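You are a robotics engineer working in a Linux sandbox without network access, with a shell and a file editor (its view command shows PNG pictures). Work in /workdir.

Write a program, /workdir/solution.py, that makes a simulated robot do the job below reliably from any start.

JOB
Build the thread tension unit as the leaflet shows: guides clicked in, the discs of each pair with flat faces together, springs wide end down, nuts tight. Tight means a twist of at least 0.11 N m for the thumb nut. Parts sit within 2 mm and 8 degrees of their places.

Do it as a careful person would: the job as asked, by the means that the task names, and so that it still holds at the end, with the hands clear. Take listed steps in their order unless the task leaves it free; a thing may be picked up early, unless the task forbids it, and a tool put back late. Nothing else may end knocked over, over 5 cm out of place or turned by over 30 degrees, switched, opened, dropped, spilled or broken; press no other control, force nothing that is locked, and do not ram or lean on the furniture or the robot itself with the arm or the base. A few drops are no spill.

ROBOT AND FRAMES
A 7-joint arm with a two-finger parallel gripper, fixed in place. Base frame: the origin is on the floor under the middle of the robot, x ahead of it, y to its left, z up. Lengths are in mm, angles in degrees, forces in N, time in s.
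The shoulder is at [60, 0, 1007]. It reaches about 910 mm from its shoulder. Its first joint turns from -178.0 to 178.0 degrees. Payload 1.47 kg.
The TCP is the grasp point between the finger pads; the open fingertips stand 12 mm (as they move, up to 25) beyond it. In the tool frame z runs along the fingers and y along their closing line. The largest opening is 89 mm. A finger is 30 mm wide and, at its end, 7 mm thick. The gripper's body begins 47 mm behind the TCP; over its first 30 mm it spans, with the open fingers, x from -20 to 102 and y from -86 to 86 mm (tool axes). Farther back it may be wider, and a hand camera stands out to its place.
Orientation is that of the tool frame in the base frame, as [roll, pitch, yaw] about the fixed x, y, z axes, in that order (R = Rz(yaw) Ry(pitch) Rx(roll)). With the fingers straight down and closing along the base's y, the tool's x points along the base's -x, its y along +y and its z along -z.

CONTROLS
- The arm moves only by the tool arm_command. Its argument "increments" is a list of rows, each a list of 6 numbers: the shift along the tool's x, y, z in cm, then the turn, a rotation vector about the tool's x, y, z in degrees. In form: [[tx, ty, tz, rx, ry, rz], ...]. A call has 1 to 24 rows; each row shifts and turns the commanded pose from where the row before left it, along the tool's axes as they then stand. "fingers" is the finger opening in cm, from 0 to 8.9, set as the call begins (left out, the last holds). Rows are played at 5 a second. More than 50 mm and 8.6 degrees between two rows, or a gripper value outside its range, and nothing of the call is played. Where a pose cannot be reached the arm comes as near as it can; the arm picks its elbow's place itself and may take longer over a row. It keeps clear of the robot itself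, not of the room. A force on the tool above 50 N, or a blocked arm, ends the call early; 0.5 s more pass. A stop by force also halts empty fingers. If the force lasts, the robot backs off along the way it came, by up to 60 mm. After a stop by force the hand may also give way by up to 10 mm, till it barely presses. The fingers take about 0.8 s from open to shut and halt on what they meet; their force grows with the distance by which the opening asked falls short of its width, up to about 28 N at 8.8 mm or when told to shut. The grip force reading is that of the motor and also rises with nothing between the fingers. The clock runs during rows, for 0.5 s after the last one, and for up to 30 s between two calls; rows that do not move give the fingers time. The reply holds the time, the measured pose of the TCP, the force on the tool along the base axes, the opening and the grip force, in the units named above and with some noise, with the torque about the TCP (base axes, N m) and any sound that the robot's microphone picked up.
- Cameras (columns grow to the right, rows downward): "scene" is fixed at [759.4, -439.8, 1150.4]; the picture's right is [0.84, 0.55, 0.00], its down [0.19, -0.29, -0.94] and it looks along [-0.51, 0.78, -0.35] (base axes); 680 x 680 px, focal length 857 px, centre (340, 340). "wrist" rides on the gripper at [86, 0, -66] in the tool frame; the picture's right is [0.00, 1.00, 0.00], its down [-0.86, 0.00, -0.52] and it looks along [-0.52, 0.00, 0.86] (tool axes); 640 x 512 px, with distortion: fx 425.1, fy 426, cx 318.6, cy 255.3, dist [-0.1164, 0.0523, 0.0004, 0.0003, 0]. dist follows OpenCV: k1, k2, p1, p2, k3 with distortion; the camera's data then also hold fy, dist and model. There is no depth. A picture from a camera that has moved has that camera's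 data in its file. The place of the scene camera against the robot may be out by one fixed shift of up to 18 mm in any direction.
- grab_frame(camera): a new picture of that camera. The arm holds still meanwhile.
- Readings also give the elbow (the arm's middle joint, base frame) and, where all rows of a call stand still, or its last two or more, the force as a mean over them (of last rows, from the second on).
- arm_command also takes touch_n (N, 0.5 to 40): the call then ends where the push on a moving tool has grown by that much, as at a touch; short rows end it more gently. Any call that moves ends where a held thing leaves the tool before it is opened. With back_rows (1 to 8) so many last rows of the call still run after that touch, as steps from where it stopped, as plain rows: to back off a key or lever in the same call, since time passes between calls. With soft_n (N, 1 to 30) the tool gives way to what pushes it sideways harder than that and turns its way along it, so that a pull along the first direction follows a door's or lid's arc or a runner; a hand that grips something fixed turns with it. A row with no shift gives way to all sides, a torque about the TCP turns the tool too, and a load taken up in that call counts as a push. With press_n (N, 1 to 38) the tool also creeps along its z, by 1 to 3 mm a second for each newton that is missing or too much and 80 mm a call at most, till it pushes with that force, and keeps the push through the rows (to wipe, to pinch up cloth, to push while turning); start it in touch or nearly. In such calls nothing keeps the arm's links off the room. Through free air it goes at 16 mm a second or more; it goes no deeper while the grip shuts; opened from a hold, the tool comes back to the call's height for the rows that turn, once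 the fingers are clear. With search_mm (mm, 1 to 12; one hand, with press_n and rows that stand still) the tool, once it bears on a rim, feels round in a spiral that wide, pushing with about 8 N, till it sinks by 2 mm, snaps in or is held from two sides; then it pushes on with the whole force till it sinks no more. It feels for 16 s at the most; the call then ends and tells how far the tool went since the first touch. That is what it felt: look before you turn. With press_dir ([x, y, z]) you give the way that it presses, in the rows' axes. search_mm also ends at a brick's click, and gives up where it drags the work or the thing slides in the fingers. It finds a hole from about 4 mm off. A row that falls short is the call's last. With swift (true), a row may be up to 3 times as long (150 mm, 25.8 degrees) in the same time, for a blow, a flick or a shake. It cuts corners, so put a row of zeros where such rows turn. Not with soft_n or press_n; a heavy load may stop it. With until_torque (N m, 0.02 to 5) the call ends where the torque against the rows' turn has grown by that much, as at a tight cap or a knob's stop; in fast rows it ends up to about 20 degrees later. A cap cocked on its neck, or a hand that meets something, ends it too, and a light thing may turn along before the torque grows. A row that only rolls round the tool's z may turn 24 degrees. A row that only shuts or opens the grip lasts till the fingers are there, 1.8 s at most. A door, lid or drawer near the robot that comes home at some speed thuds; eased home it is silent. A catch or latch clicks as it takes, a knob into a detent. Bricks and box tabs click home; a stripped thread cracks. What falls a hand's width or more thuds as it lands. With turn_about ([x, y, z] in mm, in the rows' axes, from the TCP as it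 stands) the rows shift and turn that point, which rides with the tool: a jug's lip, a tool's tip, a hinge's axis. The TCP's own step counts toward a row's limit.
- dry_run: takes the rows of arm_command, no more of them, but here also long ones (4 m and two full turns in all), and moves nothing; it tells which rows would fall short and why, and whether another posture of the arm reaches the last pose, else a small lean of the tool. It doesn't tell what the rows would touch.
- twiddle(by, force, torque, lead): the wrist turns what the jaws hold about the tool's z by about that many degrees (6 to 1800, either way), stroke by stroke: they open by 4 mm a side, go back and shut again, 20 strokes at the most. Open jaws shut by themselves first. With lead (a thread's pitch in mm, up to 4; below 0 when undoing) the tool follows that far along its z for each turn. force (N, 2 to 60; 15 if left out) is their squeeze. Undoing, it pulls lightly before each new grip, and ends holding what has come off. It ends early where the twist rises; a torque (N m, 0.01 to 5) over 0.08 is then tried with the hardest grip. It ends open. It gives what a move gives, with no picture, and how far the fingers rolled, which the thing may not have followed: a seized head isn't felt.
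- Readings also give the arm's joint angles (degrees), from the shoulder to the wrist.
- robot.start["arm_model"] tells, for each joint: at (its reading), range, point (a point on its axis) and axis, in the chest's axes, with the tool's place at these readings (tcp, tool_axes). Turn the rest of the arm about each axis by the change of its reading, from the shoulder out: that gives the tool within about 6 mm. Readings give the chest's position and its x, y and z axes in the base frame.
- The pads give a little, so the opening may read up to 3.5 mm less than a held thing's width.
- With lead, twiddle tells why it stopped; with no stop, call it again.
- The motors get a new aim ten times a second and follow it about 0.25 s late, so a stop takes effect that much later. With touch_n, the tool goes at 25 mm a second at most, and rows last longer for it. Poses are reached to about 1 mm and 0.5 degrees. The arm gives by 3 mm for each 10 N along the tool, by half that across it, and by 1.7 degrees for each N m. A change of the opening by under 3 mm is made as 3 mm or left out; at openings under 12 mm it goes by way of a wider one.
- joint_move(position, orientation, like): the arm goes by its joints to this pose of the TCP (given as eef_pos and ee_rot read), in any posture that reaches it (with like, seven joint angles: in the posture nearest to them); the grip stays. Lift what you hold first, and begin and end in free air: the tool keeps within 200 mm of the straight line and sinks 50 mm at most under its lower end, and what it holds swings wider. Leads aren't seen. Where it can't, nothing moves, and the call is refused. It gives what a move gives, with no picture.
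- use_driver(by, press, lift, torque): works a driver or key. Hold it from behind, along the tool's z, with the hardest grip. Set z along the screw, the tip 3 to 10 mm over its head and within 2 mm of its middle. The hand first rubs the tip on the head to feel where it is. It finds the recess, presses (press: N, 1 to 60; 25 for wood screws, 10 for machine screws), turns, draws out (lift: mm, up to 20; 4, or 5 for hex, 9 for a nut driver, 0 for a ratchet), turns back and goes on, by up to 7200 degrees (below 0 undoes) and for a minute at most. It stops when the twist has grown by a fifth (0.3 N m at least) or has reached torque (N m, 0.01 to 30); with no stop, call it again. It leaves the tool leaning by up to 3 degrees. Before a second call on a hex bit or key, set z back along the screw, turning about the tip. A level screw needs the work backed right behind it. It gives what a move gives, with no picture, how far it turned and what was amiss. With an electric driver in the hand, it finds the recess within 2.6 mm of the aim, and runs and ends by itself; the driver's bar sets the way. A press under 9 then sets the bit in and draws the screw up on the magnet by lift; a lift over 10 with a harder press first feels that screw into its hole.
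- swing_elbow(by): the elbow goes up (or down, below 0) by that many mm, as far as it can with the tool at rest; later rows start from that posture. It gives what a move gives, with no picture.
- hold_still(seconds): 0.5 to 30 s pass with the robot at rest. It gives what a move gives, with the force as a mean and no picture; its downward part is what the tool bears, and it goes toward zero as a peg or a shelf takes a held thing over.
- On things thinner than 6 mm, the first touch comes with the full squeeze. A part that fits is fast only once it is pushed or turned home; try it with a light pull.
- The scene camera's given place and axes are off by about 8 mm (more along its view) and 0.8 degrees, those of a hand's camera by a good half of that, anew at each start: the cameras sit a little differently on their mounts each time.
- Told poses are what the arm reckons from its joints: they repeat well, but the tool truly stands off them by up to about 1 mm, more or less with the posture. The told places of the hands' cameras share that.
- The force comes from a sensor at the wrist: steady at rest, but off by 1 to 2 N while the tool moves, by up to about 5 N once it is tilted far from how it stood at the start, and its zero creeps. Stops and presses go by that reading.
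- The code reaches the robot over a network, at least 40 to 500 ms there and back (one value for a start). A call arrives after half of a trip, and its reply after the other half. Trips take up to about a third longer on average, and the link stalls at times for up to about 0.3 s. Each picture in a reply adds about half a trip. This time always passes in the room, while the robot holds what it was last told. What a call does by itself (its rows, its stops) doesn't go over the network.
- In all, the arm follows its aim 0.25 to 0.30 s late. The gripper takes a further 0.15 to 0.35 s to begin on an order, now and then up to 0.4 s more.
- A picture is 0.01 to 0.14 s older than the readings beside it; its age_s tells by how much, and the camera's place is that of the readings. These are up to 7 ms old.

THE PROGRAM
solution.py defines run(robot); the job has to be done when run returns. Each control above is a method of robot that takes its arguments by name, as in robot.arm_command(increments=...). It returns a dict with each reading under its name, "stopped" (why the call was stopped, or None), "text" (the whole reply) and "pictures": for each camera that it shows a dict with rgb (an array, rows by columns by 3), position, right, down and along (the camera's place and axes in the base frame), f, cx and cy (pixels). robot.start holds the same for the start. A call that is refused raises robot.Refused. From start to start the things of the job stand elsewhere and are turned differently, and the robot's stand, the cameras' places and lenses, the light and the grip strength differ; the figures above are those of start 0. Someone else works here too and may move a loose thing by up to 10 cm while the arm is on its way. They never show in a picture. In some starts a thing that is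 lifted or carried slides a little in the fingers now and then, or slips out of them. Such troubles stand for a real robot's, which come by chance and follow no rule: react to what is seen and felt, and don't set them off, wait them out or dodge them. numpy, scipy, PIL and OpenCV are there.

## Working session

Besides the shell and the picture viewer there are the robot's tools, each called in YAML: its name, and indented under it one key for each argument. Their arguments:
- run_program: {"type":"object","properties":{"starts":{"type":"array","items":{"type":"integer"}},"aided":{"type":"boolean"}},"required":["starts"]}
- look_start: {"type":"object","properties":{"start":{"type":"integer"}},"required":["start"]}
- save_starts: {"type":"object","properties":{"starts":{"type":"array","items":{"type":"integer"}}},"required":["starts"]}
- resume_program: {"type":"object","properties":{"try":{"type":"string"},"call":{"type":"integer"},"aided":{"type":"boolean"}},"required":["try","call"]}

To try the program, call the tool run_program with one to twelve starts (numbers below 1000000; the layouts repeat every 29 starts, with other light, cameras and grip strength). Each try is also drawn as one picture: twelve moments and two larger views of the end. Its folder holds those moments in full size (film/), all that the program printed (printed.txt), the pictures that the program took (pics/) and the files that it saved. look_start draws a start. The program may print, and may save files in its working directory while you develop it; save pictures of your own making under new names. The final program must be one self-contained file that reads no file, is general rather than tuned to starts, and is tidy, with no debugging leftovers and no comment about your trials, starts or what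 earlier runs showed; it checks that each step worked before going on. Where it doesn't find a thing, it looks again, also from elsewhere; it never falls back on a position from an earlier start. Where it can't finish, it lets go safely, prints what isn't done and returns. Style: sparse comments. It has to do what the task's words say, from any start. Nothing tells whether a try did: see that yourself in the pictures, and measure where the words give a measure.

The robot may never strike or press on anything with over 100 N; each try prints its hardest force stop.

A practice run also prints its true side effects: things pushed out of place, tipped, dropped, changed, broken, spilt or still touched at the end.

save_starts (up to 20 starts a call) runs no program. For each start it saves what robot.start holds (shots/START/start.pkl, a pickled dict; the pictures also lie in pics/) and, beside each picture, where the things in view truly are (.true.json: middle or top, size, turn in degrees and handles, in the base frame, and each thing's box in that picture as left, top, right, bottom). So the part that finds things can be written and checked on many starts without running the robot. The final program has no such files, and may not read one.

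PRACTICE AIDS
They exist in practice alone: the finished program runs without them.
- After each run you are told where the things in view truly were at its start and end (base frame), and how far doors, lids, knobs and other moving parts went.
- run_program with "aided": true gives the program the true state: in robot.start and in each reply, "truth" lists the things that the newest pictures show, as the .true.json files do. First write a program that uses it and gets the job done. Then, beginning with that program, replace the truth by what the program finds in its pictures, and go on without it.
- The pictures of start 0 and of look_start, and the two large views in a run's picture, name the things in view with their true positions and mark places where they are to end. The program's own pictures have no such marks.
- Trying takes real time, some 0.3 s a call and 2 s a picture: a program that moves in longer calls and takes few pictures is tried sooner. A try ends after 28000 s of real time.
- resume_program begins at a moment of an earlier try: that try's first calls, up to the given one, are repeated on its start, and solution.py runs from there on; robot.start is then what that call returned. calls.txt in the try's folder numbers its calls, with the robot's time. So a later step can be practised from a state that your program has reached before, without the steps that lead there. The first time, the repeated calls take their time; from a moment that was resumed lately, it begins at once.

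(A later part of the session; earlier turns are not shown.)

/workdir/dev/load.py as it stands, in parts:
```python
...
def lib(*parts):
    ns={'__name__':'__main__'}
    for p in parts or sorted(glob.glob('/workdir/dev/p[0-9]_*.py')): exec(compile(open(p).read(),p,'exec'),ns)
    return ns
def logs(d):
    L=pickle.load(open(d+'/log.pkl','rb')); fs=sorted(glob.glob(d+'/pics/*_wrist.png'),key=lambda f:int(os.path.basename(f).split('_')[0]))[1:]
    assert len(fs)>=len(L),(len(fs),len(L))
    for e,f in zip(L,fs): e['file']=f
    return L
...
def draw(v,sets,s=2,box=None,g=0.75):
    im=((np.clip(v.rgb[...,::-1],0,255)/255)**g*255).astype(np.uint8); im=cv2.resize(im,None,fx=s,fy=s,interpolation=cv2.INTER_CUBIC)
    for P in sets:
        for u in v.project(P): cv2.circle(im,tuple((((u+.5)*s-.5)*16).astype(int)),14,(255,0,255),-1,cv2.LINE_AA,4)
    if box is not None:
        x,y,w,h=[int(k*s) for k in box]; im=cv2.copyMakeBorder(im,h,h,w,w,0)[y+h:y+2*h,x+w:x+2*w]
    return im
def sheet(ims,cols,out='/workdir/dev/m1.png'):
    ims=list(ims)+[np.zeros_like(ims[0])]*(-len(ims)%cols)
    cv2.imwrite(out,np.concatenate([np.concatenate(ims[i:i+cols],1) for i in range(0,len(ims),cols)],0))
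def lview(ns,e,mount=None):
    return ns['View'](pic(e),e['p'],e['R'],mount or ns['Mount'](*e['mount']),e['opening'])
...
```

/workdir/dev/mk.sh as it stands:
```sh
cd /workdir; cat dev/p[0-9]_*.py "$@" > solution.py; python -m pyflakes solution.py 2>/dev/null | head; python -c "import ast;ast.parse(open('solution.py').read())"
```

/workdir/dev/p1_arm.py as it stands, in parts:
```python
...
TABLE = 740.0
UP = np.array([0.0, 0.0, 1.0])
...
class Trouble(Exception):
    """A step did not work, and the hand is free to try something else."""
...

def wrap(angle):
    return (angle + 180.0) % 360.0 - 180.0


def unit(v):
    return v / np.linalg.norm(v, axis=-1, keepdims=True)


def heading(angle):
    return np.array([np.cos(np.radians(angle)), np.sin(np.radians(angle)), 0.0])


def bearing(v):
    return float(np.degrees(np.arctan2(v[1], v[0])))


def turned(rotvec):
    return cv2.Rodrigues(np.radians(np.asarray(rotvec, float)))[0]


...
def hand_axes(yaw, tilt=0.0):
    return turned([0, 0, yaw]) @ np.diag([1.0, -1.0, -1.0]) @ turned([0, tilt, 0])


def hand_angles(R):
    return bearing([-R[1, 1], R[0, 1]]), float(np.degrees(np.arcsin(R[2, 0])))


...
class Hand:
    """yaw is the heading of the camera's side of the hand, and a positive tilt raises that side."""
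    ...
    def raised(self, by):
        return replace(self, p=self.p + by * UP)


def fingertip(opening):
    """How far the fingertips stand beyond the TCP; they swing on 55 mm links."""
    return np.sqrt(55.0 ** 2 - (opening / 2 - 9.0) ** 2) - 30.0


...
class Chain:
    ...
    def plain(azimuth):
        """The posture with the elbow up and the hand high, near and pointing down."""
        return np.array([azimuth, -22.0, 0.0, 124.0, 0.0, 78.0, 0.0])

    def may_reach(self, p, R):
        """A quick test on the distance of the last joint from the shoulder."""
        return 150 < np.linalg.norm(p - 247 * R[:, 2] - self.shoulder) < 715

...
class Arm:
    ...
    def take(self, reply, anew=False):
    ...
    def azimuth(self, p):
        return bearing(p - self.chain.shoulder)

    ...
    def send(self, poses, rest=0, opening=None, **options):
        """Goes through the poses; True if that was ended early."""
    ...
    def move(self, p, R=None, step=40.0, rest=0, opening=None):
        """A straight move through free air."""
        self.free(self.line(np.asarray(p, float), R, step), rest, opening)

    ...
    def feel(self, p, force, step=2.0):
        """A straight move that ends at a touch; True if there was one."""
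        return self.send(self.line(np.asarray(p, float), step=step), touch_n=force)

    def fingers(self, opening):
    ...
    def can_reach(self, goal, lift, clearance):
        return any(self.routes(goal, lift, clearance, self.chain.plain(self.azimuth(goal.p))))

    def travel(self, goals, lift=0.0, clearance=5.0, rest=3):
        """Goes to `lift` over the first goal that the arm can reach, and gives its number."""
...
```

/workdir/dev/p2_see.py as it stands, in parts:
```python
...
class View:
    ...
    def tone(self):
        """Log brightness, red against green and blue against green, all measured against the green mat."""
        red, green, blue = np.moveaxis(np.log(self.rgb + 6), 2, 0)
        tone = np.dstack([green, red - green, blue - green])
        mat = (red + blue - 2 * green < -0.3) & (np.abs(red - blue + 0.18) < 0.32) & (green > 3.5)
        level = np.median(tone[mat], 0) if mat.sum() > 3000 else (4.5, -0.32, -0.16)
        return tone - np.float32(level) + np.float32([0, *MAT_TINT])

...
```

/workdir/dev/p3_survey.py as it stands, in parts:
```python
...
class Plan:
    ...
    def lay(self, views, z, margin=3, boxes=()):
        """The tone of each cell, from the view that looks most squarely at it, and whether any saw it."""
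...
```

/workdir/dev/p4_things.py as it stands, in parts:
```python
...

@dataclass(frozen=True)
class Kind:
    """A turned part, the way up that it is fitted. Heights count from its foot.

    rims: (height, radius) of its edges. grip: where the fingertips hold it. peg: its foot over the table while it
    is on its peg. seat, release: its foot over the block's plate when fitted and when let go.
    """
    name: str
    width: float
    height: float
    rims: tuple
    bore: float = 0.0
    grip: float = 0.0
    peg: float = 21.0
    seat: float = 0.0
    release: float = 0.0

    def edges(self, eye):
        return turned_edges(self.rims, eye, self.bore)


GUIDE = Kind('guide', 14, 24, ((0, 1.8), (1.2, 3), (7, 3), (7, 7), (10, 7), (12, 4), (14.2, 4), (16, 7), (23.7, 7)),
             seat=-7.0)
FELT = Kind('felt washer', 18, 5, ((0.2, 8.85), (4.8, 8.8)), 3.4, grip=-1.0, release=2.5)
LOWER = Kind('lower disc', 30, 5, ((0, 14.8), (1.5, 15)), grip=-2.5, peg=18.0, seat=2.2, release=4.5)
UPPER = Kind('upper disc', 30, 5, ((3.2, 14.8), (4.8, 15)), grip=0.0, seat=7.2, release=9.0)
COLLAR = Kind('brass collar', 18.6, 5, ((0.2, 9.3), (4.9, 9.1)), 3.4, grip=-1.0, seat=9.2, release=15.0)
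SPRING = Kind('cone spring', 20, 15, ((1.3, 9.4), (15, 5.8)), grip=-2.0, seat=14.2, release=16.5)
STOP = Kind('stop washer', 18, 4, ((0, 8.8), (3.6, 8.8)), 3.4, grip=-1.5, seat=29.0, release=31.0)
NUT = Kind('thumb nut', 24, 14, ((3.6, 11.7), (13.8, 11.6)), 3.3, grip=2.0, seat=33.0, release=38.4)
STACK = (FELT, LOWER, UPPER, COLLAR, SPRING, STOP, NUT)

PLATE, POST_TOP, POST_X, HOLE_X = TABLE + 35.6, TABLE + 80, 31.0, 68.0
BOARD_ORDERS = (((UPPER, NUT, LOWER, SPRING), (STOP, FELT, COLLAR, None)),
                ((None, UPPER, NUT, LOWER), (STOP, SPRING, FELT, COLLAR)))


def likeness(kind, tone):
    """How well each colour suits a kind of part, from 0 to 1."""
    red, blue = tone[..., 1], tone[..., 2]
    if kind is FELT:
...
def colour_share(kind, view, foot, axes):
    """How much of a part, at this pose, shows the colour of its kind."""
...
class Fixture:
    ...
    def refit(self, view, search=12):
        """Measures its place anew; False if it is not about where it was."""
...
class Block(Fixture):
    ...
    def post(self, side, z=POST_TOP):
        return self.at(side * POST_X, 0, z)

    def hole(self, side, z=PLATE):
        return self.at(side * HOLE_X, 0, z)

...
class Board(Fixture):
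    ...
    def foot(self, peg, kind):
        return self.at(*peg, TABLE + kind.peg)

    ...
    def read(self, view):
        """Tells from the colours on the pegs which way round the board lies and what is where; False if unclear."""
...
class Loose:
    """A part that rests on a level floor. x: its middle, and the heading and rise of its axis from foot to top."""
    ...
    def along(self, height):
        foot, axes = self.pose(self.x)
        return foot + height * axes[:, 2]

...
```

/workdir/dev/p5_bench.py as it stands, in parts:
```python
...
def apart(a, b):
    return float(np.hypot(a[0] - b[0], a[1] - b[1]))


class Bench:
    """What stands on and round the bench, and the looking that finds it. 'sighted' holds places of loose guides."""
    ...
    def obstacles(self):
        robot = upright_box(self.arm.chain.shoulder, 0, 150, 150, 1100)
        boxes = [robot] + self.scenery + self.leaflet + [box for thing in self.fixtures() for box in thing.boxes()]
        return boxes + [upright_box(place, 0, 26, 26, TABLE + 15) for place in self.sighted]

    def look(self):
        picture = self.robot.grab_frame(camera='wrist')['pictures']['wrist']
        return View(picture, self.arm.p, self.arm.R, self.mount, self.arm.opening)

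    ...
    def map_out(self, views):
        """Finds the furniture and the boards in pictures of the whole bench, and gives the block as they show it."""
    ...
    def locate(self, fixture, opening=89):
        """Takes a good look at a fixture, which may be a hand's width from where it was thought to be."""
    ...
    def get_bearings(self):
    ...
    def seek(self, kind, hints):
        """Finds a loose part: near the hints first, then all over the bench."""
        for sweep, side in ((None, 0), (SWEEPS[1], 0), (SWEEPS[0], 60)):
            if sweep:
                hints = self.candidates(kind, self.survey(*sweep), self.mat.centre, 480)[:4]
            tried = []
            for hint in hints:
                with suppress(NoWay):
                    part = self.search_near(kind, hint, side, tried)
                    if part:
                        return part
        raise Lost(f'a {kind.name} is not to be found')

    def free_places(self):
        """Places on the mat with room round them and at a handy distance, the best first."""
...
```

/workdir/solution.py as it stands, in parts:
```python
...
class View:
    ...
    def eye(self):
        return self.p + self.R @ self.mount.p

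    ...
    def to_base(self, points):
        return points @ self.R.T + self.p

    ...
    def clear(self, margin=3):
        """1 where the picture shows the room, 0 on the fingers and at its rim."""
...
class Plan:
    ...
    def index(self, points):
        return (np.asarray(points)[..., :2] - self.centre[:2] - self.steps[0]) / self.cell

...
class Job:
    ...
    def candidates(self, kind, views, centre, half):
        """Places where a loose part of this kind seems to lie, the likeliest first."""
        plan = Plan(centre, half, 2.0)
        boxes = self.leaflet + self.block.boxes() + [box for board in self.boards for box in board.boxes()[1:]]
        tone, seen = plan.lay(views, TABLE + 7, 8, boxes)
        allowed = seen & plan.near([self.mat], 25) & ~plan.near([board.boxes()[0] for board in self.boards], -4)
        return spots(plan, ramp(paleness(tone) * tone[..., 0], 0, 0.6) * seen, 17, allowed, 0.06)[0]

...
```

```bash
cd /workdir && python - <<'E'
import re
p='dev/p4_things.py'; s=open(p).read()
i=s.index('@dataclass\nclass Held:')
s=s[:i]+'''@dataclass
class Held:
    """A part between the fingers: its middle and its axis in the tool frame, and the opening at which it is held."""
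    kind: Kind
    middle: np.ndarray
    axis: np.ndarray
    opening: float
    ready: bool = True

    @property
    def tilt(self):
        """The tilt of the hand at which the part stands upright."""
        return float(np.degrees(np.arctan2(self.axis[0], -self.axis[2])))

    def upright(self, foot, yaw):
        return Hand(foot + self.kind.height / 2 * UP - hand_axes(yaw, self.tilt) @ self.middle, yaw, self.tilt)

    def over(self, place, yaw, tilt):
        """The part as it would touch the table at this place, and the hand's pose for that."""
        R = hand_axes(yaw, tilt)
        axis = R @ self.axis
        part = Loose(self.kind, TABLE, np.array([*place[:2], bearing(axis), np.degrees(np.arcsin(np.clip(axis[2], -1, 1)))]))
        p = part.centre - R @ self.middle
        corner = p[2] + R[2, 2] * fingertip(self.opening) - 15 * abs(R[2, 0])
        return part, Hand(p, yaw, tilt).raised(max(0.5, TABLE + 1 - corner))

    def measure(self, view):
        """Sees whether the part has slid in the fingers; True if by much. Its distance from the camera is kept."""
        across = unit(np.cross([0, 1, 0], self.middle - view.mount.p))

        def pose(x, view):
            axes = turned([0, 180 - self.tilt + x[1], 0])
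            return view.to_base(self.middle + x[0] * across - axes[:, 2] * self.kind.height / 2), view.R @ axes

        fit = fit_outline([view], self.kind.edges, pose, [[0, 0]], 24, [5, 1.0])
        shift, turn = fit.x * (np.abs(fit.x) > [0.9, 3.0 if self.kind is GUIDE else 7.0]) * (fit.support > 0.5)
        self.middle, self.axis = self.middle + shift * across, turned([0, turn, 0]) @ self.axis
        return bool(turn) or abs(shift) > 3


@dataclass
class Pinch:
    """A way to take a loose part: by the spot at this height of its axis, which comes to the tool's x = across.

    turn is the hand's yaw against the part's heading, and gap the room under the fingertips.
    """
    height: float
    width: float
    opening: float
    turn: float
    tilt: float = 0.0
    across: float = 0.0
    gap: float = 1.0

    def depth(self, part):
        """How far the spot lies behind the fingertips."""
        sine, cosine = np.sin(np.radians(self.tilt)), np.cos(np.radians(self.tilt))
        over_tips = part.along(self.height)[2] - part.floor - self.gap
        return (over_tips - (15 * np.sign(self.tilt) + self.across) * sine) / cosine

    def hand(self, part):
        R = hand_axes(part.x[2] + self.turn, self.tilt)
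        p = part.along(self.height) - R @ [self.across, 0, fingertip(self.width) - self.depth(part)]
        return Hand(p, part.x[2] + self.turn, self.tilt, self.opening)

    def lack(self, part):
        """By how much the hand would fall short of standing the part upright."""
        axis = part.pose(part.x)[1][:, 2] @ hand_axes(part.x[2] + self.turn, self.tilt)
        tilt = np.degrees(np.arctan2(axis[0], -axis[2]))
        return max(0.0, tilt - 55, -45 - tilt)


BY_THE_HEAD = [Pinch(21.0, 14, opening, 180, 50, -9) for opening in (26, 20)]


def pinches(part, azimuth):
    """Ways to pick up a loose part, the best first. A lying guide is taken by its head, or else just moved."""
    kind, standing = part.kind, abs(part.x[3]) > 60
    just_move = kind is GUIDE and not standing
    waist = np.mean([height for height, radius in kind.rims if 2 * radius > kind.width - 1.5])
    holds = [(waist, kind.width, turn) for turn in range(0, 360, 30 if standing else 180)]
    holds += [(kind.height / 2, kind.height, turn) for turn in (90, -90) if just_move]

    def cost(pinch):
        away = abs(wrap(part.x[2] + pinch.turn - azimuth))
        return ((0 if just_move else pinch.lack(part) / 2) + 4 * (pinch.width != kind.width) + abs(pinch.tilt) / 8 +
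                abs(pinch.across) / 3 + away / 90 + 15 / (pinch.opening - pinch.width))

    ways = [Pinch(height, width, width + room, turn, tilt, across, float(kind is GUIDE)) for height, width, turn in holds
            for tilt, across, room in product((0, 15, -15, 30, -30, 45, 55), (0, 5, -5, 10, -10, 13, -13), (12, 5))]
    ways = sorted((pinch for pinch in ways if pinch.depth(part) > (3 if pinch.tilt else 0.5)), key=cost)
    return BY_THE_HEAD * (just_move and abs(part.x[3]) < 8) + ways
'''
open(p,'w').write(s)
p='dev/p1_arm.py'; s=open(p).read()
s=s.replace('''def wrap(angle):''','''class Missing(Trouble):
    """A part is nowhere to be found."""


def wrap(angle):''')
open(p,'w').write(s)
p='dev/p5_bench.py'; s=open(p).read()
s=s.replace("raise Lost(","raise Missing(")
open(p,'w').write(s)
E
cat > dev/p6_job.py <<'E'


# ---------------------------------------------------------------- the job

PROBES = ((0, 0), (2.5, 0), (-2.5, 0), (0, 2), (0, -2), (5, 0), (-5, 0))


class Job:
    """'held' is the part in the fingers; 'hints' tell where the part for this step is, if it lies loose."""

    def __init__(self, robot):
        self.robot = robot
        self.bench = Bench(robot)
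        self.arm = self.bench.arm
        self.steps = list(product((GUIDE, *STACK), (1, -1)))
        self.held, self.hints = None, []

    def come_over(self, goals, lift):
        """Takes the hand over the best of these poses: one with room round it, and with the least turn of the wrist."""
        arm, boxes = self.arm, self.bench.obstacles()
        goals = sorted(goals, key=lambda goal: abs(wrap(goal.yaw - arm.azimuth(goal.p))) / 60 - min(arm.room(goal, boxes), 12))
        return goals[arm.travel(goals, lift)]

    def check_place(self, fixture, view):
        if not fixture.refit(view):
            self.bench.locate(fixture, None if self.held else 89)
            raise Trouble(f'the {fixture.NAME} was not where it had been')

    def grip(self, kind, width, middle, axis):
        """Shuts the fingers on a part whose pose is known."""
        arm = self.arm
        if abs(arm.fingers(0) - width) > 3:
            arm.fingers(width + 8)
            raise Trouble(f'the fingers missed the {kind.name}')
        self.held = Held(kind, (middle - arm.p) @ arm.R * [1, 0, 1], axis @ arm.R, arm.opening)

    def let_go(self):
        self.arm.fingers(self.held.opening + 9)
        self.held = None

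    def has_slipped(self):
        """Whether the held part has left the fingers; if so it is to be looked for under them."""
        if self.held and self.arm.opening < self.held.opening - 4:
            self.held, self.hints = None, [self.arm.p]
            return True
        return False

    def take_from_peg(self, kind, board, peg):
        arm = self.arm

        def place():
            return board.foot(peg, kind) + (kind.grip + fingertip(kind.width)) * UP

        board.parts[peg] = None
        try:
            self.come_over([Hand(place(), board.yaw + turn, 0, kind.width + 10) for turn in range(0, 360, 30)], 30)
        finally:
            board.parts[peg] = kind
        self.check_place(board, self.bench.look())
        arm.move(place() + (kind.height - kind.grip + 3) * UP, rest=2)
        if arm.feel(place(), 5, step=3) and arm.p[2] > place()[2] + 1.5:
            raise Trouble(f'the fingers cannot get down to the {kind.name}')
        self.grip(kind, kind.width, board.foot(peg, kind) + kind.height / 2 * UP, -arm.R[:, 2])
        board.parts[peg] = None
        arm.move(arm.aim + 12 * UP, step=4)
        arm.move(arm.aim + 23 * UP)

    def take_loose(self, kind):
        arm = self.arm
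        part = self.bench.seek(kind, self.hints or self.bench.sighted[:2])
        self.hints = [part.centre]
        if abs(part.x[3]) < 8:
            part.x[3] = 0
        ways = pinches(part, arm.azimuth(part.centre))
        pinch = ways[arm.travel([pinch.hand(part) for pinch in ways], lift=30, clearance=3 + 2 * (kind is GUIDE))]
        fit = fit_outline([self.bench.look()], kind.edges, part.pose, [part.x], 14, [3, 3, 3, 0.01])
        if fit.support < 0.45:
            raise Trouble(f'the {kind.name} is no longer where it was')
        part.x = fit.x
        hand = pinch.hand(part)
        arm.move(hand.p + 7 * UP, hand.R, rest=2)
        if arm.feel(hand.p - (0 if pinch.gap else 2) * UP, 4) and arm.p[2] > hand.p[2] + 2:
            raise Trouble(f'the fingers cannot get down to the {kind.name}')
        self.grip(kind, pinch.width, part.centre, part.pose(part.x)[1][:, 2])
        self.held.ready = pinch in BY_THE_HEAD if kind is GUIDE else not pinch.lack(part)
        arm.move(arm.aim + 35 * UP)

    def fetch(self, kind):
        pegs = [(board, peg) for board in self.bench.boards for peg in board.parts if board.parts[peg] is kind]
        if pegs and not self.hints:
            self.take_from_peg(kind, *pegs[0])
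        else:
            self.take_loose(kind)

    def lay_out(self):
        """Puts the held part on a free place: a guide lying with its head to the robot, others as upright as can be."""
        arm, held = self.arm, self.held

        def cost(tilt):
            rise = held.over(UP, 0, tilt)[0].x[3]
            return abs(rise - (0 if held.kind is GUIDE else 90)) + abs(tilt) / 10

        tilts = sorted(range(-35, 56, 5), key=cost)[:3]
        for tilt, place, turn in product(tilts, self.bench.free_places(), (0, 40, -40, 80, -80, 120, -120)):
            part, hand = held.over(place, arm.azimuth(place) + 180 + turn - held.over(UP, 0, tilt)[0].x[2], tilt)
            part.x[3] = 0
            if arm.room(hand) > 10 and (held.kind is not GUIDE or arm.can_reach(BY_THE_HEAD[0].hand(part), 30, 10)):
                with suppress(NoWay):
                    arm.travel([hand], lift=30, rest=0)
                    arm.move(hand.p + 8 * UP, rest=1)
                    arm.feel(hand.p, 3)
                    self.let_go()
                    self.hints = [part.centre]
                    arm.move(arm.aim + 35 * UP)
                    return
        raise Trouble(f'there is no free place for the {held.kind.name}')

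    def lower_onto(self, hand, enough, force):
        """Feels the held part into its hole or onto its post, from the hand's pose at which the two first meet."""
        arm, R = self.arm, hand.R
        for x, y in PROBES:
            spot = hand.p + turned([0, 0, hand.yaw]) @ [x, y, 0]
            arm.move(spot + 2.5 * UP, R, rest=3)
            if apart(arm.p, spot) > 0.5:
                arm.move(spot + 6 * UP)
                arm.move(spot + 2.5 * UP, rest=3)
            for radius in (0, 0.9, 1.6):
                if radius:
                    centre = np.r_[spot[:2], arm.p[2] - 1.4]
                    arm.send([(centre + radius * heading(angle), R) for angle in range(0, 451, 45)] + [(centre, R)], 1)
                    if arm.p[2] > centre[2] + 0.7:
                        continue
                arm.feel(spot - (enough + 1.2) * UP, force, step=0.8)
                if hand.p[2] - arm.p[2] > enough:
                    return
            arm.move(np.r_[arm.aim[:2], max(arm.p[2], hand.p[2]) + 4])
        raise Trouble(f'the {self.held.kind.name} does not go on')

    def line_up(self, foot, yaws, lift):
        """Brings the held part upright over its place, has a last look at both, and gives the hand's yaw."""
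        goals = [self.held.upright(foot, yaw) for yaw in yaws]
        goals = [goal for goal in goals if self.arm.room(replace(goal, opening=self.held.opening + 9)) > 5]
        yaw = self.come_over(goals, lift).yaw
        if self.has_slipped():
            raise Trouble('the part has slipped out')
        view = self.bench.look()
        self.check_place(self.bench.block, view)
        if self.held.measure(view):
            raise Trouble('the part has slid in the fingers')
        return yaw

    def set_in_hole(self, side):
        arm, block = self.arm, self.bench.block
        yaw = self.line_up(block.hole(side, PLATE + 2), range(0, 360, 15), 28)
        arm.sounds = ''
        self.lower_onto(self.held.upright(block.hole(side), yaw), 1.6, 4)
        self.let_go()
        arm.move(arm.aim + 35 * UP)

    def set_on_post(self, side):
        arm, block, held = self.arm, self.bench.block, self.held
        lowest = PLATE + held.kind.release
        yaws = block.yaw + np.arange(0, 360, 30)
        yaw = self.line_up(block.post(side, lowest + 12), yaws, POST_TOP + 8 - lowest)
        self.lower_onto(held.upright(block.post(side), yaw), {LOWER: 7, NUT: 3}.get(held.kind, 4), 5.5)
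        bottom = held.upright(block.post(side, lowest), yaw).p[2]
        for _ in range(3):
            if not arm.feel(np.r_[arm.aim[:2], bottom], 6, step=2.5) or arm.p[2] < bottom + 3:
                break
            arm.send([], rest=3)
        self.let_go()
        arm.move(np.r_[arm.aim[:2], POST_TOP + 45], rest=2)

    def touch_top(self, top, opening):
        """Feels with the fingertips how much higher than this point a part stands; None if there is none."""
        arm, yaw = self.arm, self.bench.block.yaw
        there = top + fingertip(opening) * UP
        self.come_over([Hand(there + 12 * UP, yaw + turn, 0, opening) for turn in range(0, 360, 30)], 24)
        return arm.p[2] - there[2] if arm.feel(there - 2.5 * UP, 4, step=3) else None

    def click(self, side):
        """Presses a guide home; False if there is none in the hole."""
        arm, block = self.arm, self.bench.block
        top = block.hole(side, PLATE + GUIDE.seat + GUIDE.height)
        block.guides.add(side)
        before = self.touch_top(top, 0)
        if before is None or before > 6:
            block.guides.remove(side)
            return False
        for force in (15, 26, 38):
            if 'snap' in arm.sounds:
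                break
            arm.send([], rest=6, press_n=force)
        arm.move(np.r_[arm.p[:2], top[2] + fingertip(0) + 6], rest=2)
        arm.feel(arm.aim - 9 * UP, 4, step=3)
        after = arm.p[2] - top[2] - fingertip(0)
        arm.move(arm.aim + 30 * UP)
        if after > (2.5 if 'snap' in arm.sounds or after < before - 0.8 else 0.7):
            raise Trouble('a guide does not click in')
        return True

    def screw(self, side):
        """Turns the nut that rests on the post till it is tight."""
        arm, block = self.arm, self.bench.block
        there = block.post(side, PLATE + NUT.release + NUT.grip + fingertip(NUT.width))
        boxes = self.bench.obstacles()
        room = {yaw: arm.room(Hand(there - 6 * UP, yaw, 0, 36), boxes) for yaw in range(0, 360, 15)}
        sweep = {yaw: min(room[(yaw + turn) % 360] for turn in range(-180, 46, 15)) for yaw in room}
        yaws = sorted(sweep, key=lambda yaw: abs(wrap(yaw - 70 - arm.azimuth(there))) / 60 - min(sweep[yaw], 12))
        arm.travel([Hand(there, yaw, 0, NUT.width + 10) for yaw in yaws if sweep[yaw] > 3], 20)
        arm.feel(there, 5, step=3)
        for _ in range(5):
            arm.take(self.robot.twiddle(by=1800, force=15, torque=0.16, lead=2.0), anew=True)
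            if 'torque' in str(arm.reply['stopped']):
                return arm.move(np.r_[arm.aim[:2], POST_TOP + 45], rest=2)
        raise Trouble('a nut does not get tight')

    def see_home(self, kind, side):
        """Checks a part on its post by eye, and else by pushing it down; False if it is not there."""
        block = self.bench.block
        if not sits(kind, self.bench.look(), block.post(side, PLATE + kind.seat)):
            high = self.touch_top(block.post(side, PLATE + kind.seat + kind.height), 9)
            self.arm.move(np.r_[self.arm.aim[:2], POST_TOP + 45])
            if high is None or high < -1.8:
                return False
            if high > 2.5:
                raise Trouble(f'a {kind.name} does not go down its post')
        block.stacks[side].append(kind)
        return True

    def finish(self, kind, side):
        if kind is GUIDE:
            return self.click(side)
        if kind is NUT:
            self.screw(side)
        return self.see_home(kind, side)

    def get_clear(self):
        with suppress(Trouble):
            self.arm.send([], rest=3)
            self.has_slipped()
            if self.arm.p[2] < 900:
                self.arm.move(self.arm.aim + 30 * UP, step=15, rest=2)

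    def fit(self, kind, side):
        """Fetches a part, sets it on and sees it home, taking the work up again wherever it went wrong."""
        self.hints, placed, reason = [], False, f'the {kind.name} does not stay in its place'
        for _ in range(10):
            try:
                if not (placed or self.held):
                    self.fetch(kind)
                if self.held and not self.held.ready:
                    self.lay_out()
                    continue
                if self.held:
                    (self.set_in_hole if kind is GUIDE else self.set_on_post)(side)
                    placed = True
                if self.finish(kind, side):
                    return
                self.hints, placed = [self.arm.p], False
            except Missing:
                raise
            except Trouble as trouble:
                reason = trouble
            self.get_clear()
        raise Trouble(reason)

    def build(self):
        self.bench.get_bearings()
        while self.steps:
            self.fit(*self.steps[0])
            self.steps.pop(0)

    def withdraw(self):
        """Puts down what is still held and takes the hand clear."""
        self.get_clear()
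        with suppress(Trouble):
            if self.held:
                self.lay_out()
        with suppress(Trouble):
            self.arm.travel([self.arm.hand.raised(z - self.arm.aim[2]) for z in (960, 930, 900) if z > self.arm.aim[2]])


def run(robot):
    job = Job(robot)
    try:
        job.build()
    except (Trouble, robot.Refused) as trouble:
        print(f'Stopped: {trouble}.')
        print('Not done:', ', '.join(kind.name for kind, _ in job.steps))
    with suppress(robot.Refused):
        job.withdraw()
E
cat > dev/dbg.py <<'E'


import pickle as _pk, sys as _sys, time as _time, traceback as _tb
_LOG = []; _OUT = open('trace.txt', 'w'); _S = {}
np.set_printoptions(precision=2, suppress=True, linewidth=200)
def _say(*a): print(*a, file=_OUT, flush=True)
def _who(n=3): return "<".join(_sys._getframe(k).f_code.co_name for k in (n - 1, n))
class _Robot:
    def __init__(s, r): s._r = r; s.n = 0; s.start = r.start; s.Refused = r.Refused
    def __getattr__(s, k):
        f = getattr(s._r, k)
        def call(**kw):
            try: r = f(**kw)
            except s.Refused as e: _say('  REFUSED', k, str(e)[:200]); raise
            s.n += 1; s.last = r
            if k == 'grab_frame': return r
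            if k == 'dry_run':
                if any(c.isdigit() for c in r['text']): _say('  dry', r['text'][:150])
                return r
            if k == 'joint_move': _say(f'  #{s.n} joint_move', np.round(r['joint angles']))
            special = {q: v for q, v in kw.items() if q in ('touch_n', 'press_n', 'search_mm', 'soft_n', 'by', 'until_torque')}
            extra = {q: v for q, v in r.items() if q not in ('pictures', 'truth', 'text', 'eef_pos', 'ee_rot', 'contact_force', 'ft_torque', 'gripper_width', 'gripper_force', 'joint angles', 'elbow', 'chest position', 'chest axes', 'stopped', 'mean force', 'clock', 'stops so far') and not q.startswith(('joints allow', 'stopped in'))}
            if k == 'twiddle': extra['J7'] = r['joint angles'][6]
            if special or r['stopped'] or extra or 'mean force' in r and 'fingers' not in kw and not np.any(np.abs(kw['increments']) > 1e-9) and len(kw['increments']) > 1:
                st = r['stopped'] or ''
                _say(f'  #{s.n} {k[:3]}', special, r['eef_pos'], 'F', r.get('mean force', r['contact_force']), 'w', r['gripper_width'], 'TOUCH' if 'as much as was asked' in st else st, extra or '', *(['J7', r['joint angles'][6]] if _who(5).endswith('screw') else []))
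            return r
        return call
_look = Bench.look
def _look2(self):
    v = _look(self); r = self.robot.last; p = r['pictures']['wrist']; tag = _who(3); h = _S['job'].held
    _LOG.append(dict(name=tag, call=self.robot.n, pic={k: q for k, q in p.items() if k != 'rgb'}, p=v.p, R=v.R, q=self.arm.q, opening=v.opening, truth=r.get('truth'), clock=self.arm.reply['clock'], mount=(self.mount.p, self.mount.R, self.mount.zoom),
                     block=None if self.block is None else (self.block.x.copy(), set(self.block.guides), {k: [q.name for q in s] for k, s in self.block.stacks.items()}),
                     boards=[(b.x.copy(), {k: q and q.name for k, q in b.parts.items()}) for b in self.boards], held=h and (h.kind.name, h.middle, h.axis, h.opening), sighted=list(self.sighted)))
    _pk.dump(_LOG, open('log.pkl', 'wb'))
    _say(f'#{self.robot.n} pic{len(_LOG) - 1} {tag}', v.p, np.round(hand_angles(v.R)), 'w', v.opening, 't', round(self.arm.reply['clock']), 'q', np.round(self.arm.q[[2, 4, 6]]))
    return v
Bench.look = _look2
_fit = fit_outline
def fit_outline(*a, **k):
    f = _fit(*a, **k); _say('   fit', _sys._getframe(1).f_code.co_name, f.x, round(f.support, 2), f.count); return f
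_sits = sits
def sits(*a):
    r = _sits(*a)
    if not r: _say('   NOTE does not sit', round(colour_share(a[0], a[1], a[2], np.eye(3)), 2))
    return r
def _tinit(self, *a):
    Exception.__init__(self, *a); _say('  TROUBLE', _who(3), *a)
Trouble.__init__ = _tinit
def _wrap(cls, name):
    f = getattr(cls, name)
    def g(self, *a, **k):
        if name == 'fit': _S['job'] = self; _say('==', name, [getattr(q, 'name', q) for q in a], 'call', self.robot.n)
        if name == 'build': _S['job'] = self
        if name in ('lay_out', 'locate', 'survey'): _say('   NOTE' if name == 'lay_out' else '  ', name)
        r = f(self, *a, **k)
        if name == 'grip': _say('   held', self.held.kind.name, self.held.middle, round(self.held.tilt, 1), self.held.opening)
        elif name == 'lower_onto': _say('   lowered', a[0].p, round(a[0].p[2] - self.arm.p[2], 1))
        elif name == 'touch_top': _say('   top', r and round(r, 1))
        return r
    setattr(cls, name, g)
for _n in ('fit', 'build', 'grip', 'lower_onto', 'lay_out', 'touch_top'): _wrap(Job, _n)
for _n in ('locate', 'survey'): _wrap(Bench, _n)
_run = run
def run(robot):
    try: _run(_Robot(robot))
    except Exception: _say(_tb.format_exc()); raise
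E
sh dev/mk.sh dev/dbg.py; python -m pyflakes solution.py
```

```text
python3.13: No module named pyflakes
```

```bash
cd /workdir && python - <<'E'
p='dev/p6_job.py'; s=open(p).read()
def rep(a,b,n=1):
    global s
    assert s.count(a)==n,(a,s.count(a)); s=s.replace(a,b)
rep('''    """'held' is the part in the fingers; 'hints' tell where the part for this step is, if it lies loose."""''',
    '''    """The part for the present step is 'held', or 'placed', or lies loose near the 'hints', or is still on its peg."""''')
rep("self.held, self.hints = None, []\n","self.held, self.placed, self.hints = None, False, []\n")
rep('''        self.let_go()
        arm.move(arm.aim + 35 * UP)

    def set_on_post''','''        self.let_go()
        self.placed = True
        arm.move(arm.aim + 35 * UP)

    def set_on_post''')
rep('''        self.let_go()
        arm.move(np.r_[arm.aim[:2], POST_TOP + 45], rest=2)''','''        self.let_go()
        self.placed = True
        arm.move(np.r_[arm.aim[:2], POST_TOP + 45], rest=2)''')
rep('''        self.hints, placed, reason = [], False, f'the {kind.name} does not stay in its place'
''','''        self.hints, self.placed, reason = [], False, f'the {kind.name} does not stay in its place'
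''')
rep("if not (placed or self.held):","if not (self.placed or self.held):")
rep("                    placed = True\n","")
rep("self.hints, placed = [self.arm.p], False","self.hints, self.placed = [self.arm.p], False")
rep("there - 2.5 * UP, 4, step=3)","there - 2.5 * UP, 4)")
rep("arm.feel(arm.aim - 9 * UP, 4, step=3)","arm.feel(arm.aim - 9 * UP, 4)")
rep("held.over(UP, 0, tilt)","held.over((0, 0), 0, tilt)",2)
open(p,'w').write(s)
E
cat > dev/lint.py <<'E'
import ast,builtins,sys,re
src=open(sys.argv[1] if len(sys.argv)>1 else '/workdir/solution.py').read(); t=ast.parse(src)
import symtable
top=symtable.symtable(src,'s','exec'); g={s.get_name() for s in top.get_symbols() if s.is_assigned() or s.is_imported() or s.is_namespace()}
used=set()
def walk(tb):
    for s in tb.get_symbols():
        if s.is_global() and s.is_referenced() or tb is top and s.is_referenced():
            used.add(s.get_name())
            if s.get_name() not in g and not hasattr(builtins,s.get_name()): print('undefined',s.get_name(),'in',tb.get_name())
    for c in tb.get_children(): walk(c)
walk(top); print('unused globals',sorted(g-used-{'run'}))
attrs={n.attr for n in ast.walk(t) if isinstance(n,ast.Attribute) and isinstance(n.ctx,ast.Load)}
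meths={f.name for c in ast.walk(t) if isinstance(c,ast.ClassDef) for f in c.body if isinstance(f,ast.FunctionDef)}
stored={n.attr for n in ast.walk(t) if isinstance(n,ast.Attribute) and isinstance(n.ctx,ast.Store)}|{f.target.id for c in ast.walk(t) if isinstance(c,ast.ClassDef) for f in c.body if isinstance(f,ast.AnnAssign)}
print('unused methods/attrs',sorted(m for m in (meths|stored)-attrs if not m.startswith('__')))
own={n.attr for n in ast.walk(t) if isinstance(n,ast.Attribute) and (isinstance(n.value,ast.Name) and n.value.id in('self','arm','held','block','board','part','pinch','view','plan','kind','fixture') or isinstance(n.value,ast.Attribute) and n.value.attr in('arm','bench','held','block','chain'))}
print('unknown attrs',sorted(own-meths-stored))
print('long lines',[i+1 for i,l in enumerate(src.split('\n')) if len(l)>120])
E
sh dev/mk.sh; python dev/lint.py; sh dev/mk.sh dev/dbg.py
cat > dev/t26.py <<'E'
import sys,time; sys.path.insert(0,'dev')
from load import *
ns=lib()
class R: Refused=ValueError
def job(d):
    L=logs(d); s=int(d.split('start')[1])%29; r=R(); r.start=pickle.load(open(f'shots/{s}/start.pkl','rb')); j=ns['Job'](r); b=j.bench
    b.mount=ns['Mount'](*L[-1]['mount']); V=[lview(ns,e,b.mount) for e in L[:3]]; b.azimuth=b.arm.azimuth(V[1].p)
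    b.block=b.map_out(V); return j,V,L
if __name__=='__main__':
  for d in ['runs/017_start13','runs/017_start9','runs/017_start15']:
    j,V,L=job(d); b=j.bench
    for bo in b.boards: print(d,bo.x,[bo.read(v) for v in V],bo.x)
    C=b.candidates(ns['GUIDE'],V,b.mat.centre,480,.15); print(C)
    t=time.time(); P=b.free_places(); print(len(P),P[:3],time.time()-t)
    part=ns['Loose'](ns['GUIDE'],740,np.array([*C[0][:2],30,0.]))
    t=time.time(); W=ns['pinches'](part,20); print(len(W),W[2:4],time.time()-t)
    t=time.time(); print([b.arm.can_reach(w.hand(part),30,5) for w in W[:6]],time.time()-t)
    print(b.arm.chain.hand(b.arm.chain.plain(20),None))
E
python dev/t26.py
```

```text
unused globals []
unused methods/attrs []
unknown attrs ['LENGTH', 'NAME', 'TOP', 'WIDTH']
long lines [132, 633, 1018, 1085, 1314]
runs/017_start13 [368.19 326.57  71.     0.  ] [False, False, False] [368.19 326.57  71.     0.  ]
runs/017_start13 [ 339.29 -164.94  108.      0.  ] [False, False, False] [ 339.29 -164.94  108.      0.  ]
[array([511.68, 100.88,   0.  ]), array([ 493.68, -271.12,    0.  ])]
37 [array([457.68, 152.88,   0.  ]), array([ 477.68, -167.12,    0.  ]), array([ 477.68, -127.12,    0.  ])] 0.0033614635467529297Traceback (most recent call last):
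  File "/workdir/dev/t26.py", line 16, in <module>
    t=time.time(); W=ns['pinches'](part,20); print(len(W),W[2:4],time.time()-t)
                     ~~~~~~~~~~~~~^^^^^^^^^
  File "/workdir/dev/p4_things.py", line 332, in pinches
    return BY_THE_HEAD * (just_move and abs(part.x[3]) < 8) + ways
           ~~~~~~~~~~~~^~~~~~~~~~~~~~~~~~~~~~~~~~~~~~~~~~~~
TypeError: can't multiply sequence by non-int of type 'numpy.bool'
```

```bash
cd /workdir && sed -i 's/    return BY_THE_HEAD \* (just_move and abs(part.x\[3\]) < 8) + ways/    return BY_THE_HEAD + ways if just_move and abs(part.x[3]) < 8 else ways/' dev/p4_things.py && python dev/t26.py 2>&1 | cut -c1-250; cat > dev/t27.py <<'E'
import sys; sys.path.insert(0,'dev')
from t26 import *
j,V,L=job('runs/017_start13')
sheet([draw(v,[],1,g=1) for v in (V[0],V[2])],2)
E
python dev/t27.py
```

```text
runs/017_start13 [368.19 326.57  71.     0.  ] [False, False, False] [368.19 326.57  71.     0.  ]
runs/017_start13 [ 339.29 -164.94  108.      0.  ] [False, False, False] [ 339.29 -164.94  108.      0.  ]
[array([511.68, 100.88,   0.  ]), array([ 493.68, -271.12,    0.  ])]
37 [array([457.68, 152.88,   0.  ]), array([ 477.68, -167.12,    0.  ]), array([ 477.68, -127.12,    0.  ])] 0.003434419631958008
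170 [Pinch(height=np.float64(14.175), width=14, opening=26, turn=0, tilt=0, across=0, gap=1.0), Pinch(height=np.float64(14.175), width=14, opening=26, turn=0, tilt=0, across=5, gap=1.0)] 0.011507034301757812
[False, False, False, False, False, False] 0.002694845199584961
Hand(p=array([ 404.04,  125.33, 1056.07]), yaw=20.02493045825666, tilt=0.008785916773562292, opening=None)
runs/017_start9 [ 349.51 -360.72   98.      0.  ] [True, True, False] [ 349.52 -359.87   98.53    0.12]
runs/017_start9 [403.89  73.41  83.     0.  ] [False, False, True] [403.12  74.52 261.89  -0.06]
[array([ 509.53, -370.84,    0.  ])]
46 [array([ 491.53, -388.84,    0.  ]), array([ 531.53, -388.84,    0.  ]), array([ 511.53, -428.84,    0.  ])] 0.005139827728271484
170 [Pinch(height=np.float64(14.175), width=14, opening=26, turn=0, tilt=0, across=0, gap=1.0), Pinch(height=np.float64(14.175), width=14, opening=26, turn=0, tilt=0, across=5, gap=1.0)] 0.011468172073364258
[False, False, False, False, False, False] 0.004687309265136719
Hand(p=array([ 403.8 ,  125.26, 1056.15]), yaw=20.022258305514033, tilt=0.0041866727918912485, opening=None)
runs/017_start15 [147.24 554.24 132.     0.  ] [False, True, True] [147.81 555.48 312.45  -1.8 ]
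runs/017_start15 [482.78 220.37 128.     0.  ] [True, True, False] [483.23 220.85 127.99  -1.68]
[array([278.25, 427.73,   0.  ]), array([524.25,  89.73,   0.  ])]
39 [array([306.25, 375.73,   0.  ]), array([266.25, 395.73,   0.  ]), array([346.25, 355.73,   0.  ])] 0.005543947219848633
170 [Pinch(height=np.float64(14.175), width=14, opening=26, turn=0, tilt=0, across=0, gap=1.0), Pinch(height=np.float64(14.175), width=14, opening=26, turn=0, tilt=0, across=5, gap=1.0)] 0.011393070220947266
[False, False, True, True, True, True] 0.055338144302368164
Hand(p=array([ 403.83,  125.26, 1056.02]), yaw=20.000219215878037, tilt=0.009404831849526733, opening=None)
```

View /workdir/dev/m1.png

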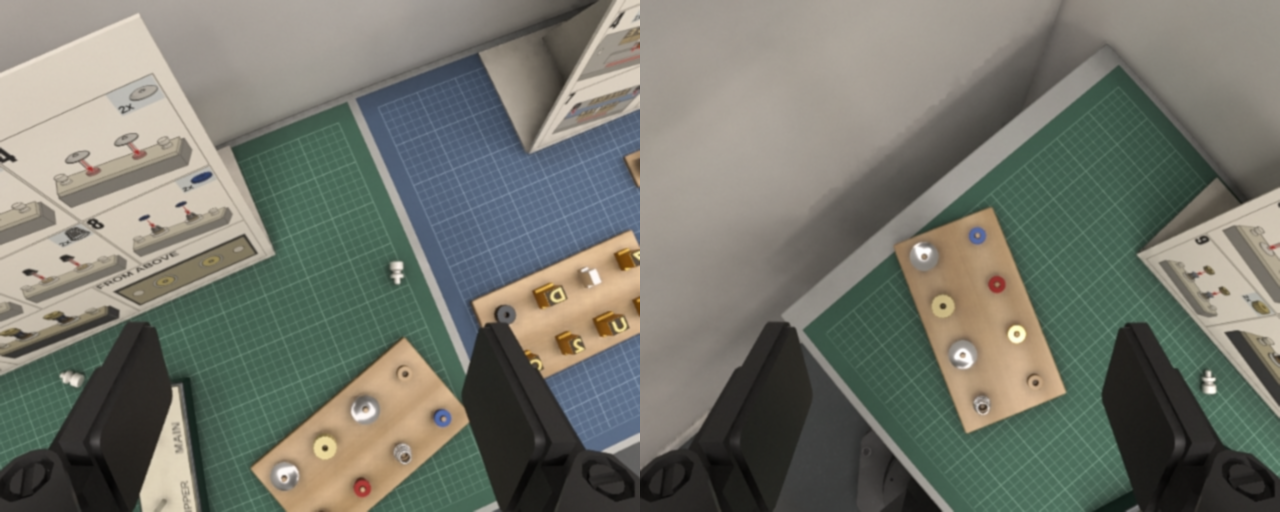

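```bash
cd /workdir && cat > dev/t27.py <<'E'
import sys; sys.path.insert(0,'dev')
from t26 import *
_f=ns['fit_outline']
def ff(*a,**k):
    f=_f(*a,**k); print('   fit',f.x,f.support,f.count); return f
ns['fit_outline']=ff
j,V,L=job('runs/017_start13'); b=j.bench
for bo,v in zip(b.boards,(V[2],V[0])):
    plan=ns['Plan'](bo.x,140,1.5); tone,seen=plan.lay([v],765,10)
    col={k:cv2.dilate(cv2.blur(ns['likeness'](k,tone)*seen.astype(np.float32),(7,7)),np.ones((11,11))) for k in (ns['FELT'],ns['STOP'],ns['COLLAR'])}
    print({k.name:(round(float(c.max()),2),plan.points[np.unravel_index(c.argmax(),c.shape)][:2]) for k,c in col.items()}); print(bo.read(v))
for px in ((997-640,284),(977-640,235),(1017-640,330),(943-640,300)): print(V[2].tone[px[1]-4,px[0]-4])
j,V,L=job('runs/017_start9'); b=j.bench
part=ns['Loose'](ns['GUIDE'],740,np.array([509.5,-370.8,30,0.]))
for w in ns['pinches'](part,20)[:5]:
    h=w.hand(part); print(h,b.arm.room(h),b.arm.chain.may_reach(h.p,h.R))
print([ (q.centre,q.half) for q in b.leaflet])
E
python dev/t27.py
```

```text
{'felt washer': (0.89, array([395.19, 334.07])), 'stop washer': (0.75, array([411.69, 385.07])), 'brass collar': (0.02, array([336.69, 352.07]))}
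   fit [366.87 325.51 251.06 -12.78] 0.9369085173501577 634
False
{'felt washer': (0.91, array([ 298.79, -157.44])), 'stop washer': (0.8, array([ 331.79, -257.94])), 'brass collar': (0.1, array([ 343.79, -139.44]))}
   fit [ 333.52 -165.05  107.7   -11.64] 0.8717948717948718 546
False
[-0.65  0.97 -0.02]
[ 0.05 -0.21  0.44]
[ 0.74  0.03 -0.23]
[ 0.5   0.07 -0.25]
Hand(p=array([ 527.4 , -360.47,  768.54]), yaw=np.float64(210.0), tilt=50, opening=26) -75.86268939424974 True
Hand(p=array([ 527.4 , -360.47,  768.54]), yaw=np.float64(210.0), tilt=50, opening=20) -75.86268939424974 True
Hand(p=array([ 511.38, -369.71,  765.96]), yaw=np.float64(30.0), tilt=0, opening=26) 1.7056610378999544 True
Hand(p=array([ 507.05, -372.21,  765.96]), yaw=np.float64(30.0), tilt=0, opening=26) 3.346716965971762 True
Hand(p=array([ 515.71, -367.21,  765.96]), yaw=np.float64(30.0), tilt=0, opening=26) 1.0093083233801359 True
[(array([566.97, -84.25, 884.32]), array([ 12., 218., 162.])), (array([619.36, -79.66, 755.  ]), array([100., 218.,  15.])), (array([669.17, -75.3 , 890.  ]), array([ 65., 218., 150.]))]
```

```bash
cd /workdir && sh dev/mk.sh dev/dbg.py
```

```text
(no output)
```

run_program:
  starts: [9,13]
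  aided: true

```text
start 9: the program ran to its end; ended at 573 s after 396 calls; force stops 0; side effects: tu spring1 on the floor; picture: runs/018_start9/film.png
truly, at the start (base frame, mm): tension block middle [354.0, -122.0, 780.0], turned 159.0 degrees; felt washer middle [436.0, 97.0, 763.0], turned 82.0 degrees; tension disc middle [369.0, 52.0, 760.0], turned 82.0 degrees; tension disc middle [385.0, 160.0, 763.0], turned 82.0 degrees; brass collar middle [428.0, 43.0, 763.0], turned 82.0 degrees; cone spring middle [361.0, -3.0, 768.0], turned 82.0 degrees; stop washer middle [444.0, 152.0, 763.0], turned 82.0 degrees; felt washer middle [316.0, -337.0, 763.0], turned 98.0 degrees; tension disc middle [367.0, -274.0, 760.0], turned 98.0 degrees; tension disc middle [383.0, -383.0, 763.0], turned 98.0 degrees; brass collar middle [307.0, -283.0, 763.0], turned 98.0 degrees; cone spring middle [324.0, -391.0, 768.0], turned 98.0 degrees; stop washer middle [332.0, -446.0, 763.0], turned 98.0 degrees; thumb nut middle [377.0, 106.0, 768.0], turned 82.0 degrees; thread guide middle [285.0, 53.0, 747.0], turned 120.0 degrees; thumb nut middle [375.0, -328.0, 768.0], turned 98.0 degrees
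truly, at the end (base frame, mm): tension block middle [354.0, -122.0, 780.0], turned 159.0 degrees; tension disc middle [382.0, -135.0, 780.0], turned 38.0 degrees; tension disc middle [383.0, -135.0, 785.0], turned 57.0 degrees; brass collar middle [383.0, -136.0, 786.0], turned -20.0 degrees; cone spring middle [361.0, -3.0, 768.0], turned 82.0 degrees; stop washer middle [444.0, 152.0, 763.0], turned 82.0 degrees; tension disc middle [325.0, -113.0, 780.0], turned 129.0 degrees; tension disc middle [324.0, -113.0, 785.0], turned 114.0 degrees; brass collar middle [325.0, -113.0, 786.0], turned 159.0 degrees; stop washer middle [332.0, -446.0, 763.0], turned 98.0 degrees; thumb nut middle [377.0, 106.0, 768.0], turned 82.0 degrees; thread guide middle [417.0, -149.0, 781.0], turned -72.0 degrees; thumb nut middle [375.0, -328.0, 768.0], turned 98.0 degrees; thread guide middle [290.0, -100.0, 781.0], turned -105.0 degrees; peg board middle [349.0, -360.0, 754.0], turned -82.0 degrees; peg board middle [403.0, 74.0, 754.0], turned -98.0 degrees
Stopped: a cone spring is not to be found.
Not done: cone spring, cone spring, stop washer, stop washer, thumb nut, thumb nut

start 13: the program ran to its end; ended at 288 s after 253 calls; force stops 0; side effects: none; picture: runs/018_start13/film.png
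truly, at the start (base frame, mm): tension block middle [393.0, 32.0, 780.0], turned -14.0 degrees; felt washer middle [405.0, 340.0, 763.0], turned 71.0 degrees; tension disc middle [330.0, 307.0, 760.0], turned 71.0 degrees; tension disc middle [366.0, 412.0, 763.0], turned 71.0 degrees; brass collar middle [387.0, 288.0, 763.0], turned 71.0 degrees; cone spring middle [312.0, 255.0, 768.0], turned 71.0 degrees; stop washer middle [423.0, 392.0, 763.0], turned 71.0 degrees; felt washer middle [295.0, -149.0, 763.0], turned 108.0 degrees; tension disc middle [335.0, -78.0, 760.0], turned 108.0 degrees; tension disc middle [369.0, -183.0, 763.0], turned 108.0 degrees; brass collar middle [278.0, -96.0, 763.0], turned 108.0 degrees; cone spring middle [311.0, -201.0, 768.0], turned 108.0 degrees; stop washer middle [328.0, -254.0, 763.0], turned 108.0 degrees; thumb nut middle [348.0, 360.0, 768.0], turned 71.0 degrees; thread guide middle [515.0, 104.0, 747.0], turned 51.0 degrees; thumb nut middle [352.0, -131.0, 768.0], turned 108.0 degrees
truly, at the end (base frame, mm): tension block middle [393.0, 32.0, 780.0], turned -14.0 degrees; felt washer middle [405.0, 340.0, 763.0], turned 71.0 degrees; tension disc middle [330.0, 307.0, 760.0], turned 71.0 degrees; tension disc middle [366.0, 412.0, 763.0], turned 71.0 degrees; brass collar middle [387.0, 288.0, 763.0], turned 71.0 degrees; cone spring middle [312.0, 255.0, 768.0], turned 71.0 degrees; stop washer middle [423.0, 392.0, 763.0], turned 71.0 degrees; felt washer middle [295.0, -149.0, 763.0], turned 108.0 degrees; tension disc middle [335.0, -78.0, 760.0], turned 108.0 degrees; tension disc middle [369.0, -183.0, 763.0], turned 108.0 degrees; brass collar middle [278.0, -96.0, 763.0], turned 108.0 degrees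; cone spring middle [311.0, -201.0, 768.0], turned 108.0 degrees; stop washer middle [328.0, -254.0, 763.0], turned 108.0 degrees; thumb nut middle [348.0, 360.0, 768.0], turned 71.0 degrees; thread guide middle [454.0, 151.0, 747.0], turned -109.0 degrees; thumb nut middle [352.0, -131.0, 768.0], turned 108.0 degrees
Stopped: the guide is no longer where it was.
Not done: guide, guide, felt washer, felt washer, lower disc, lower disc, upper disc, upper disc, brass collar, brass collar, cone spring, cone spring, stop washer, stop washer, thumb nut, thumb nut
```

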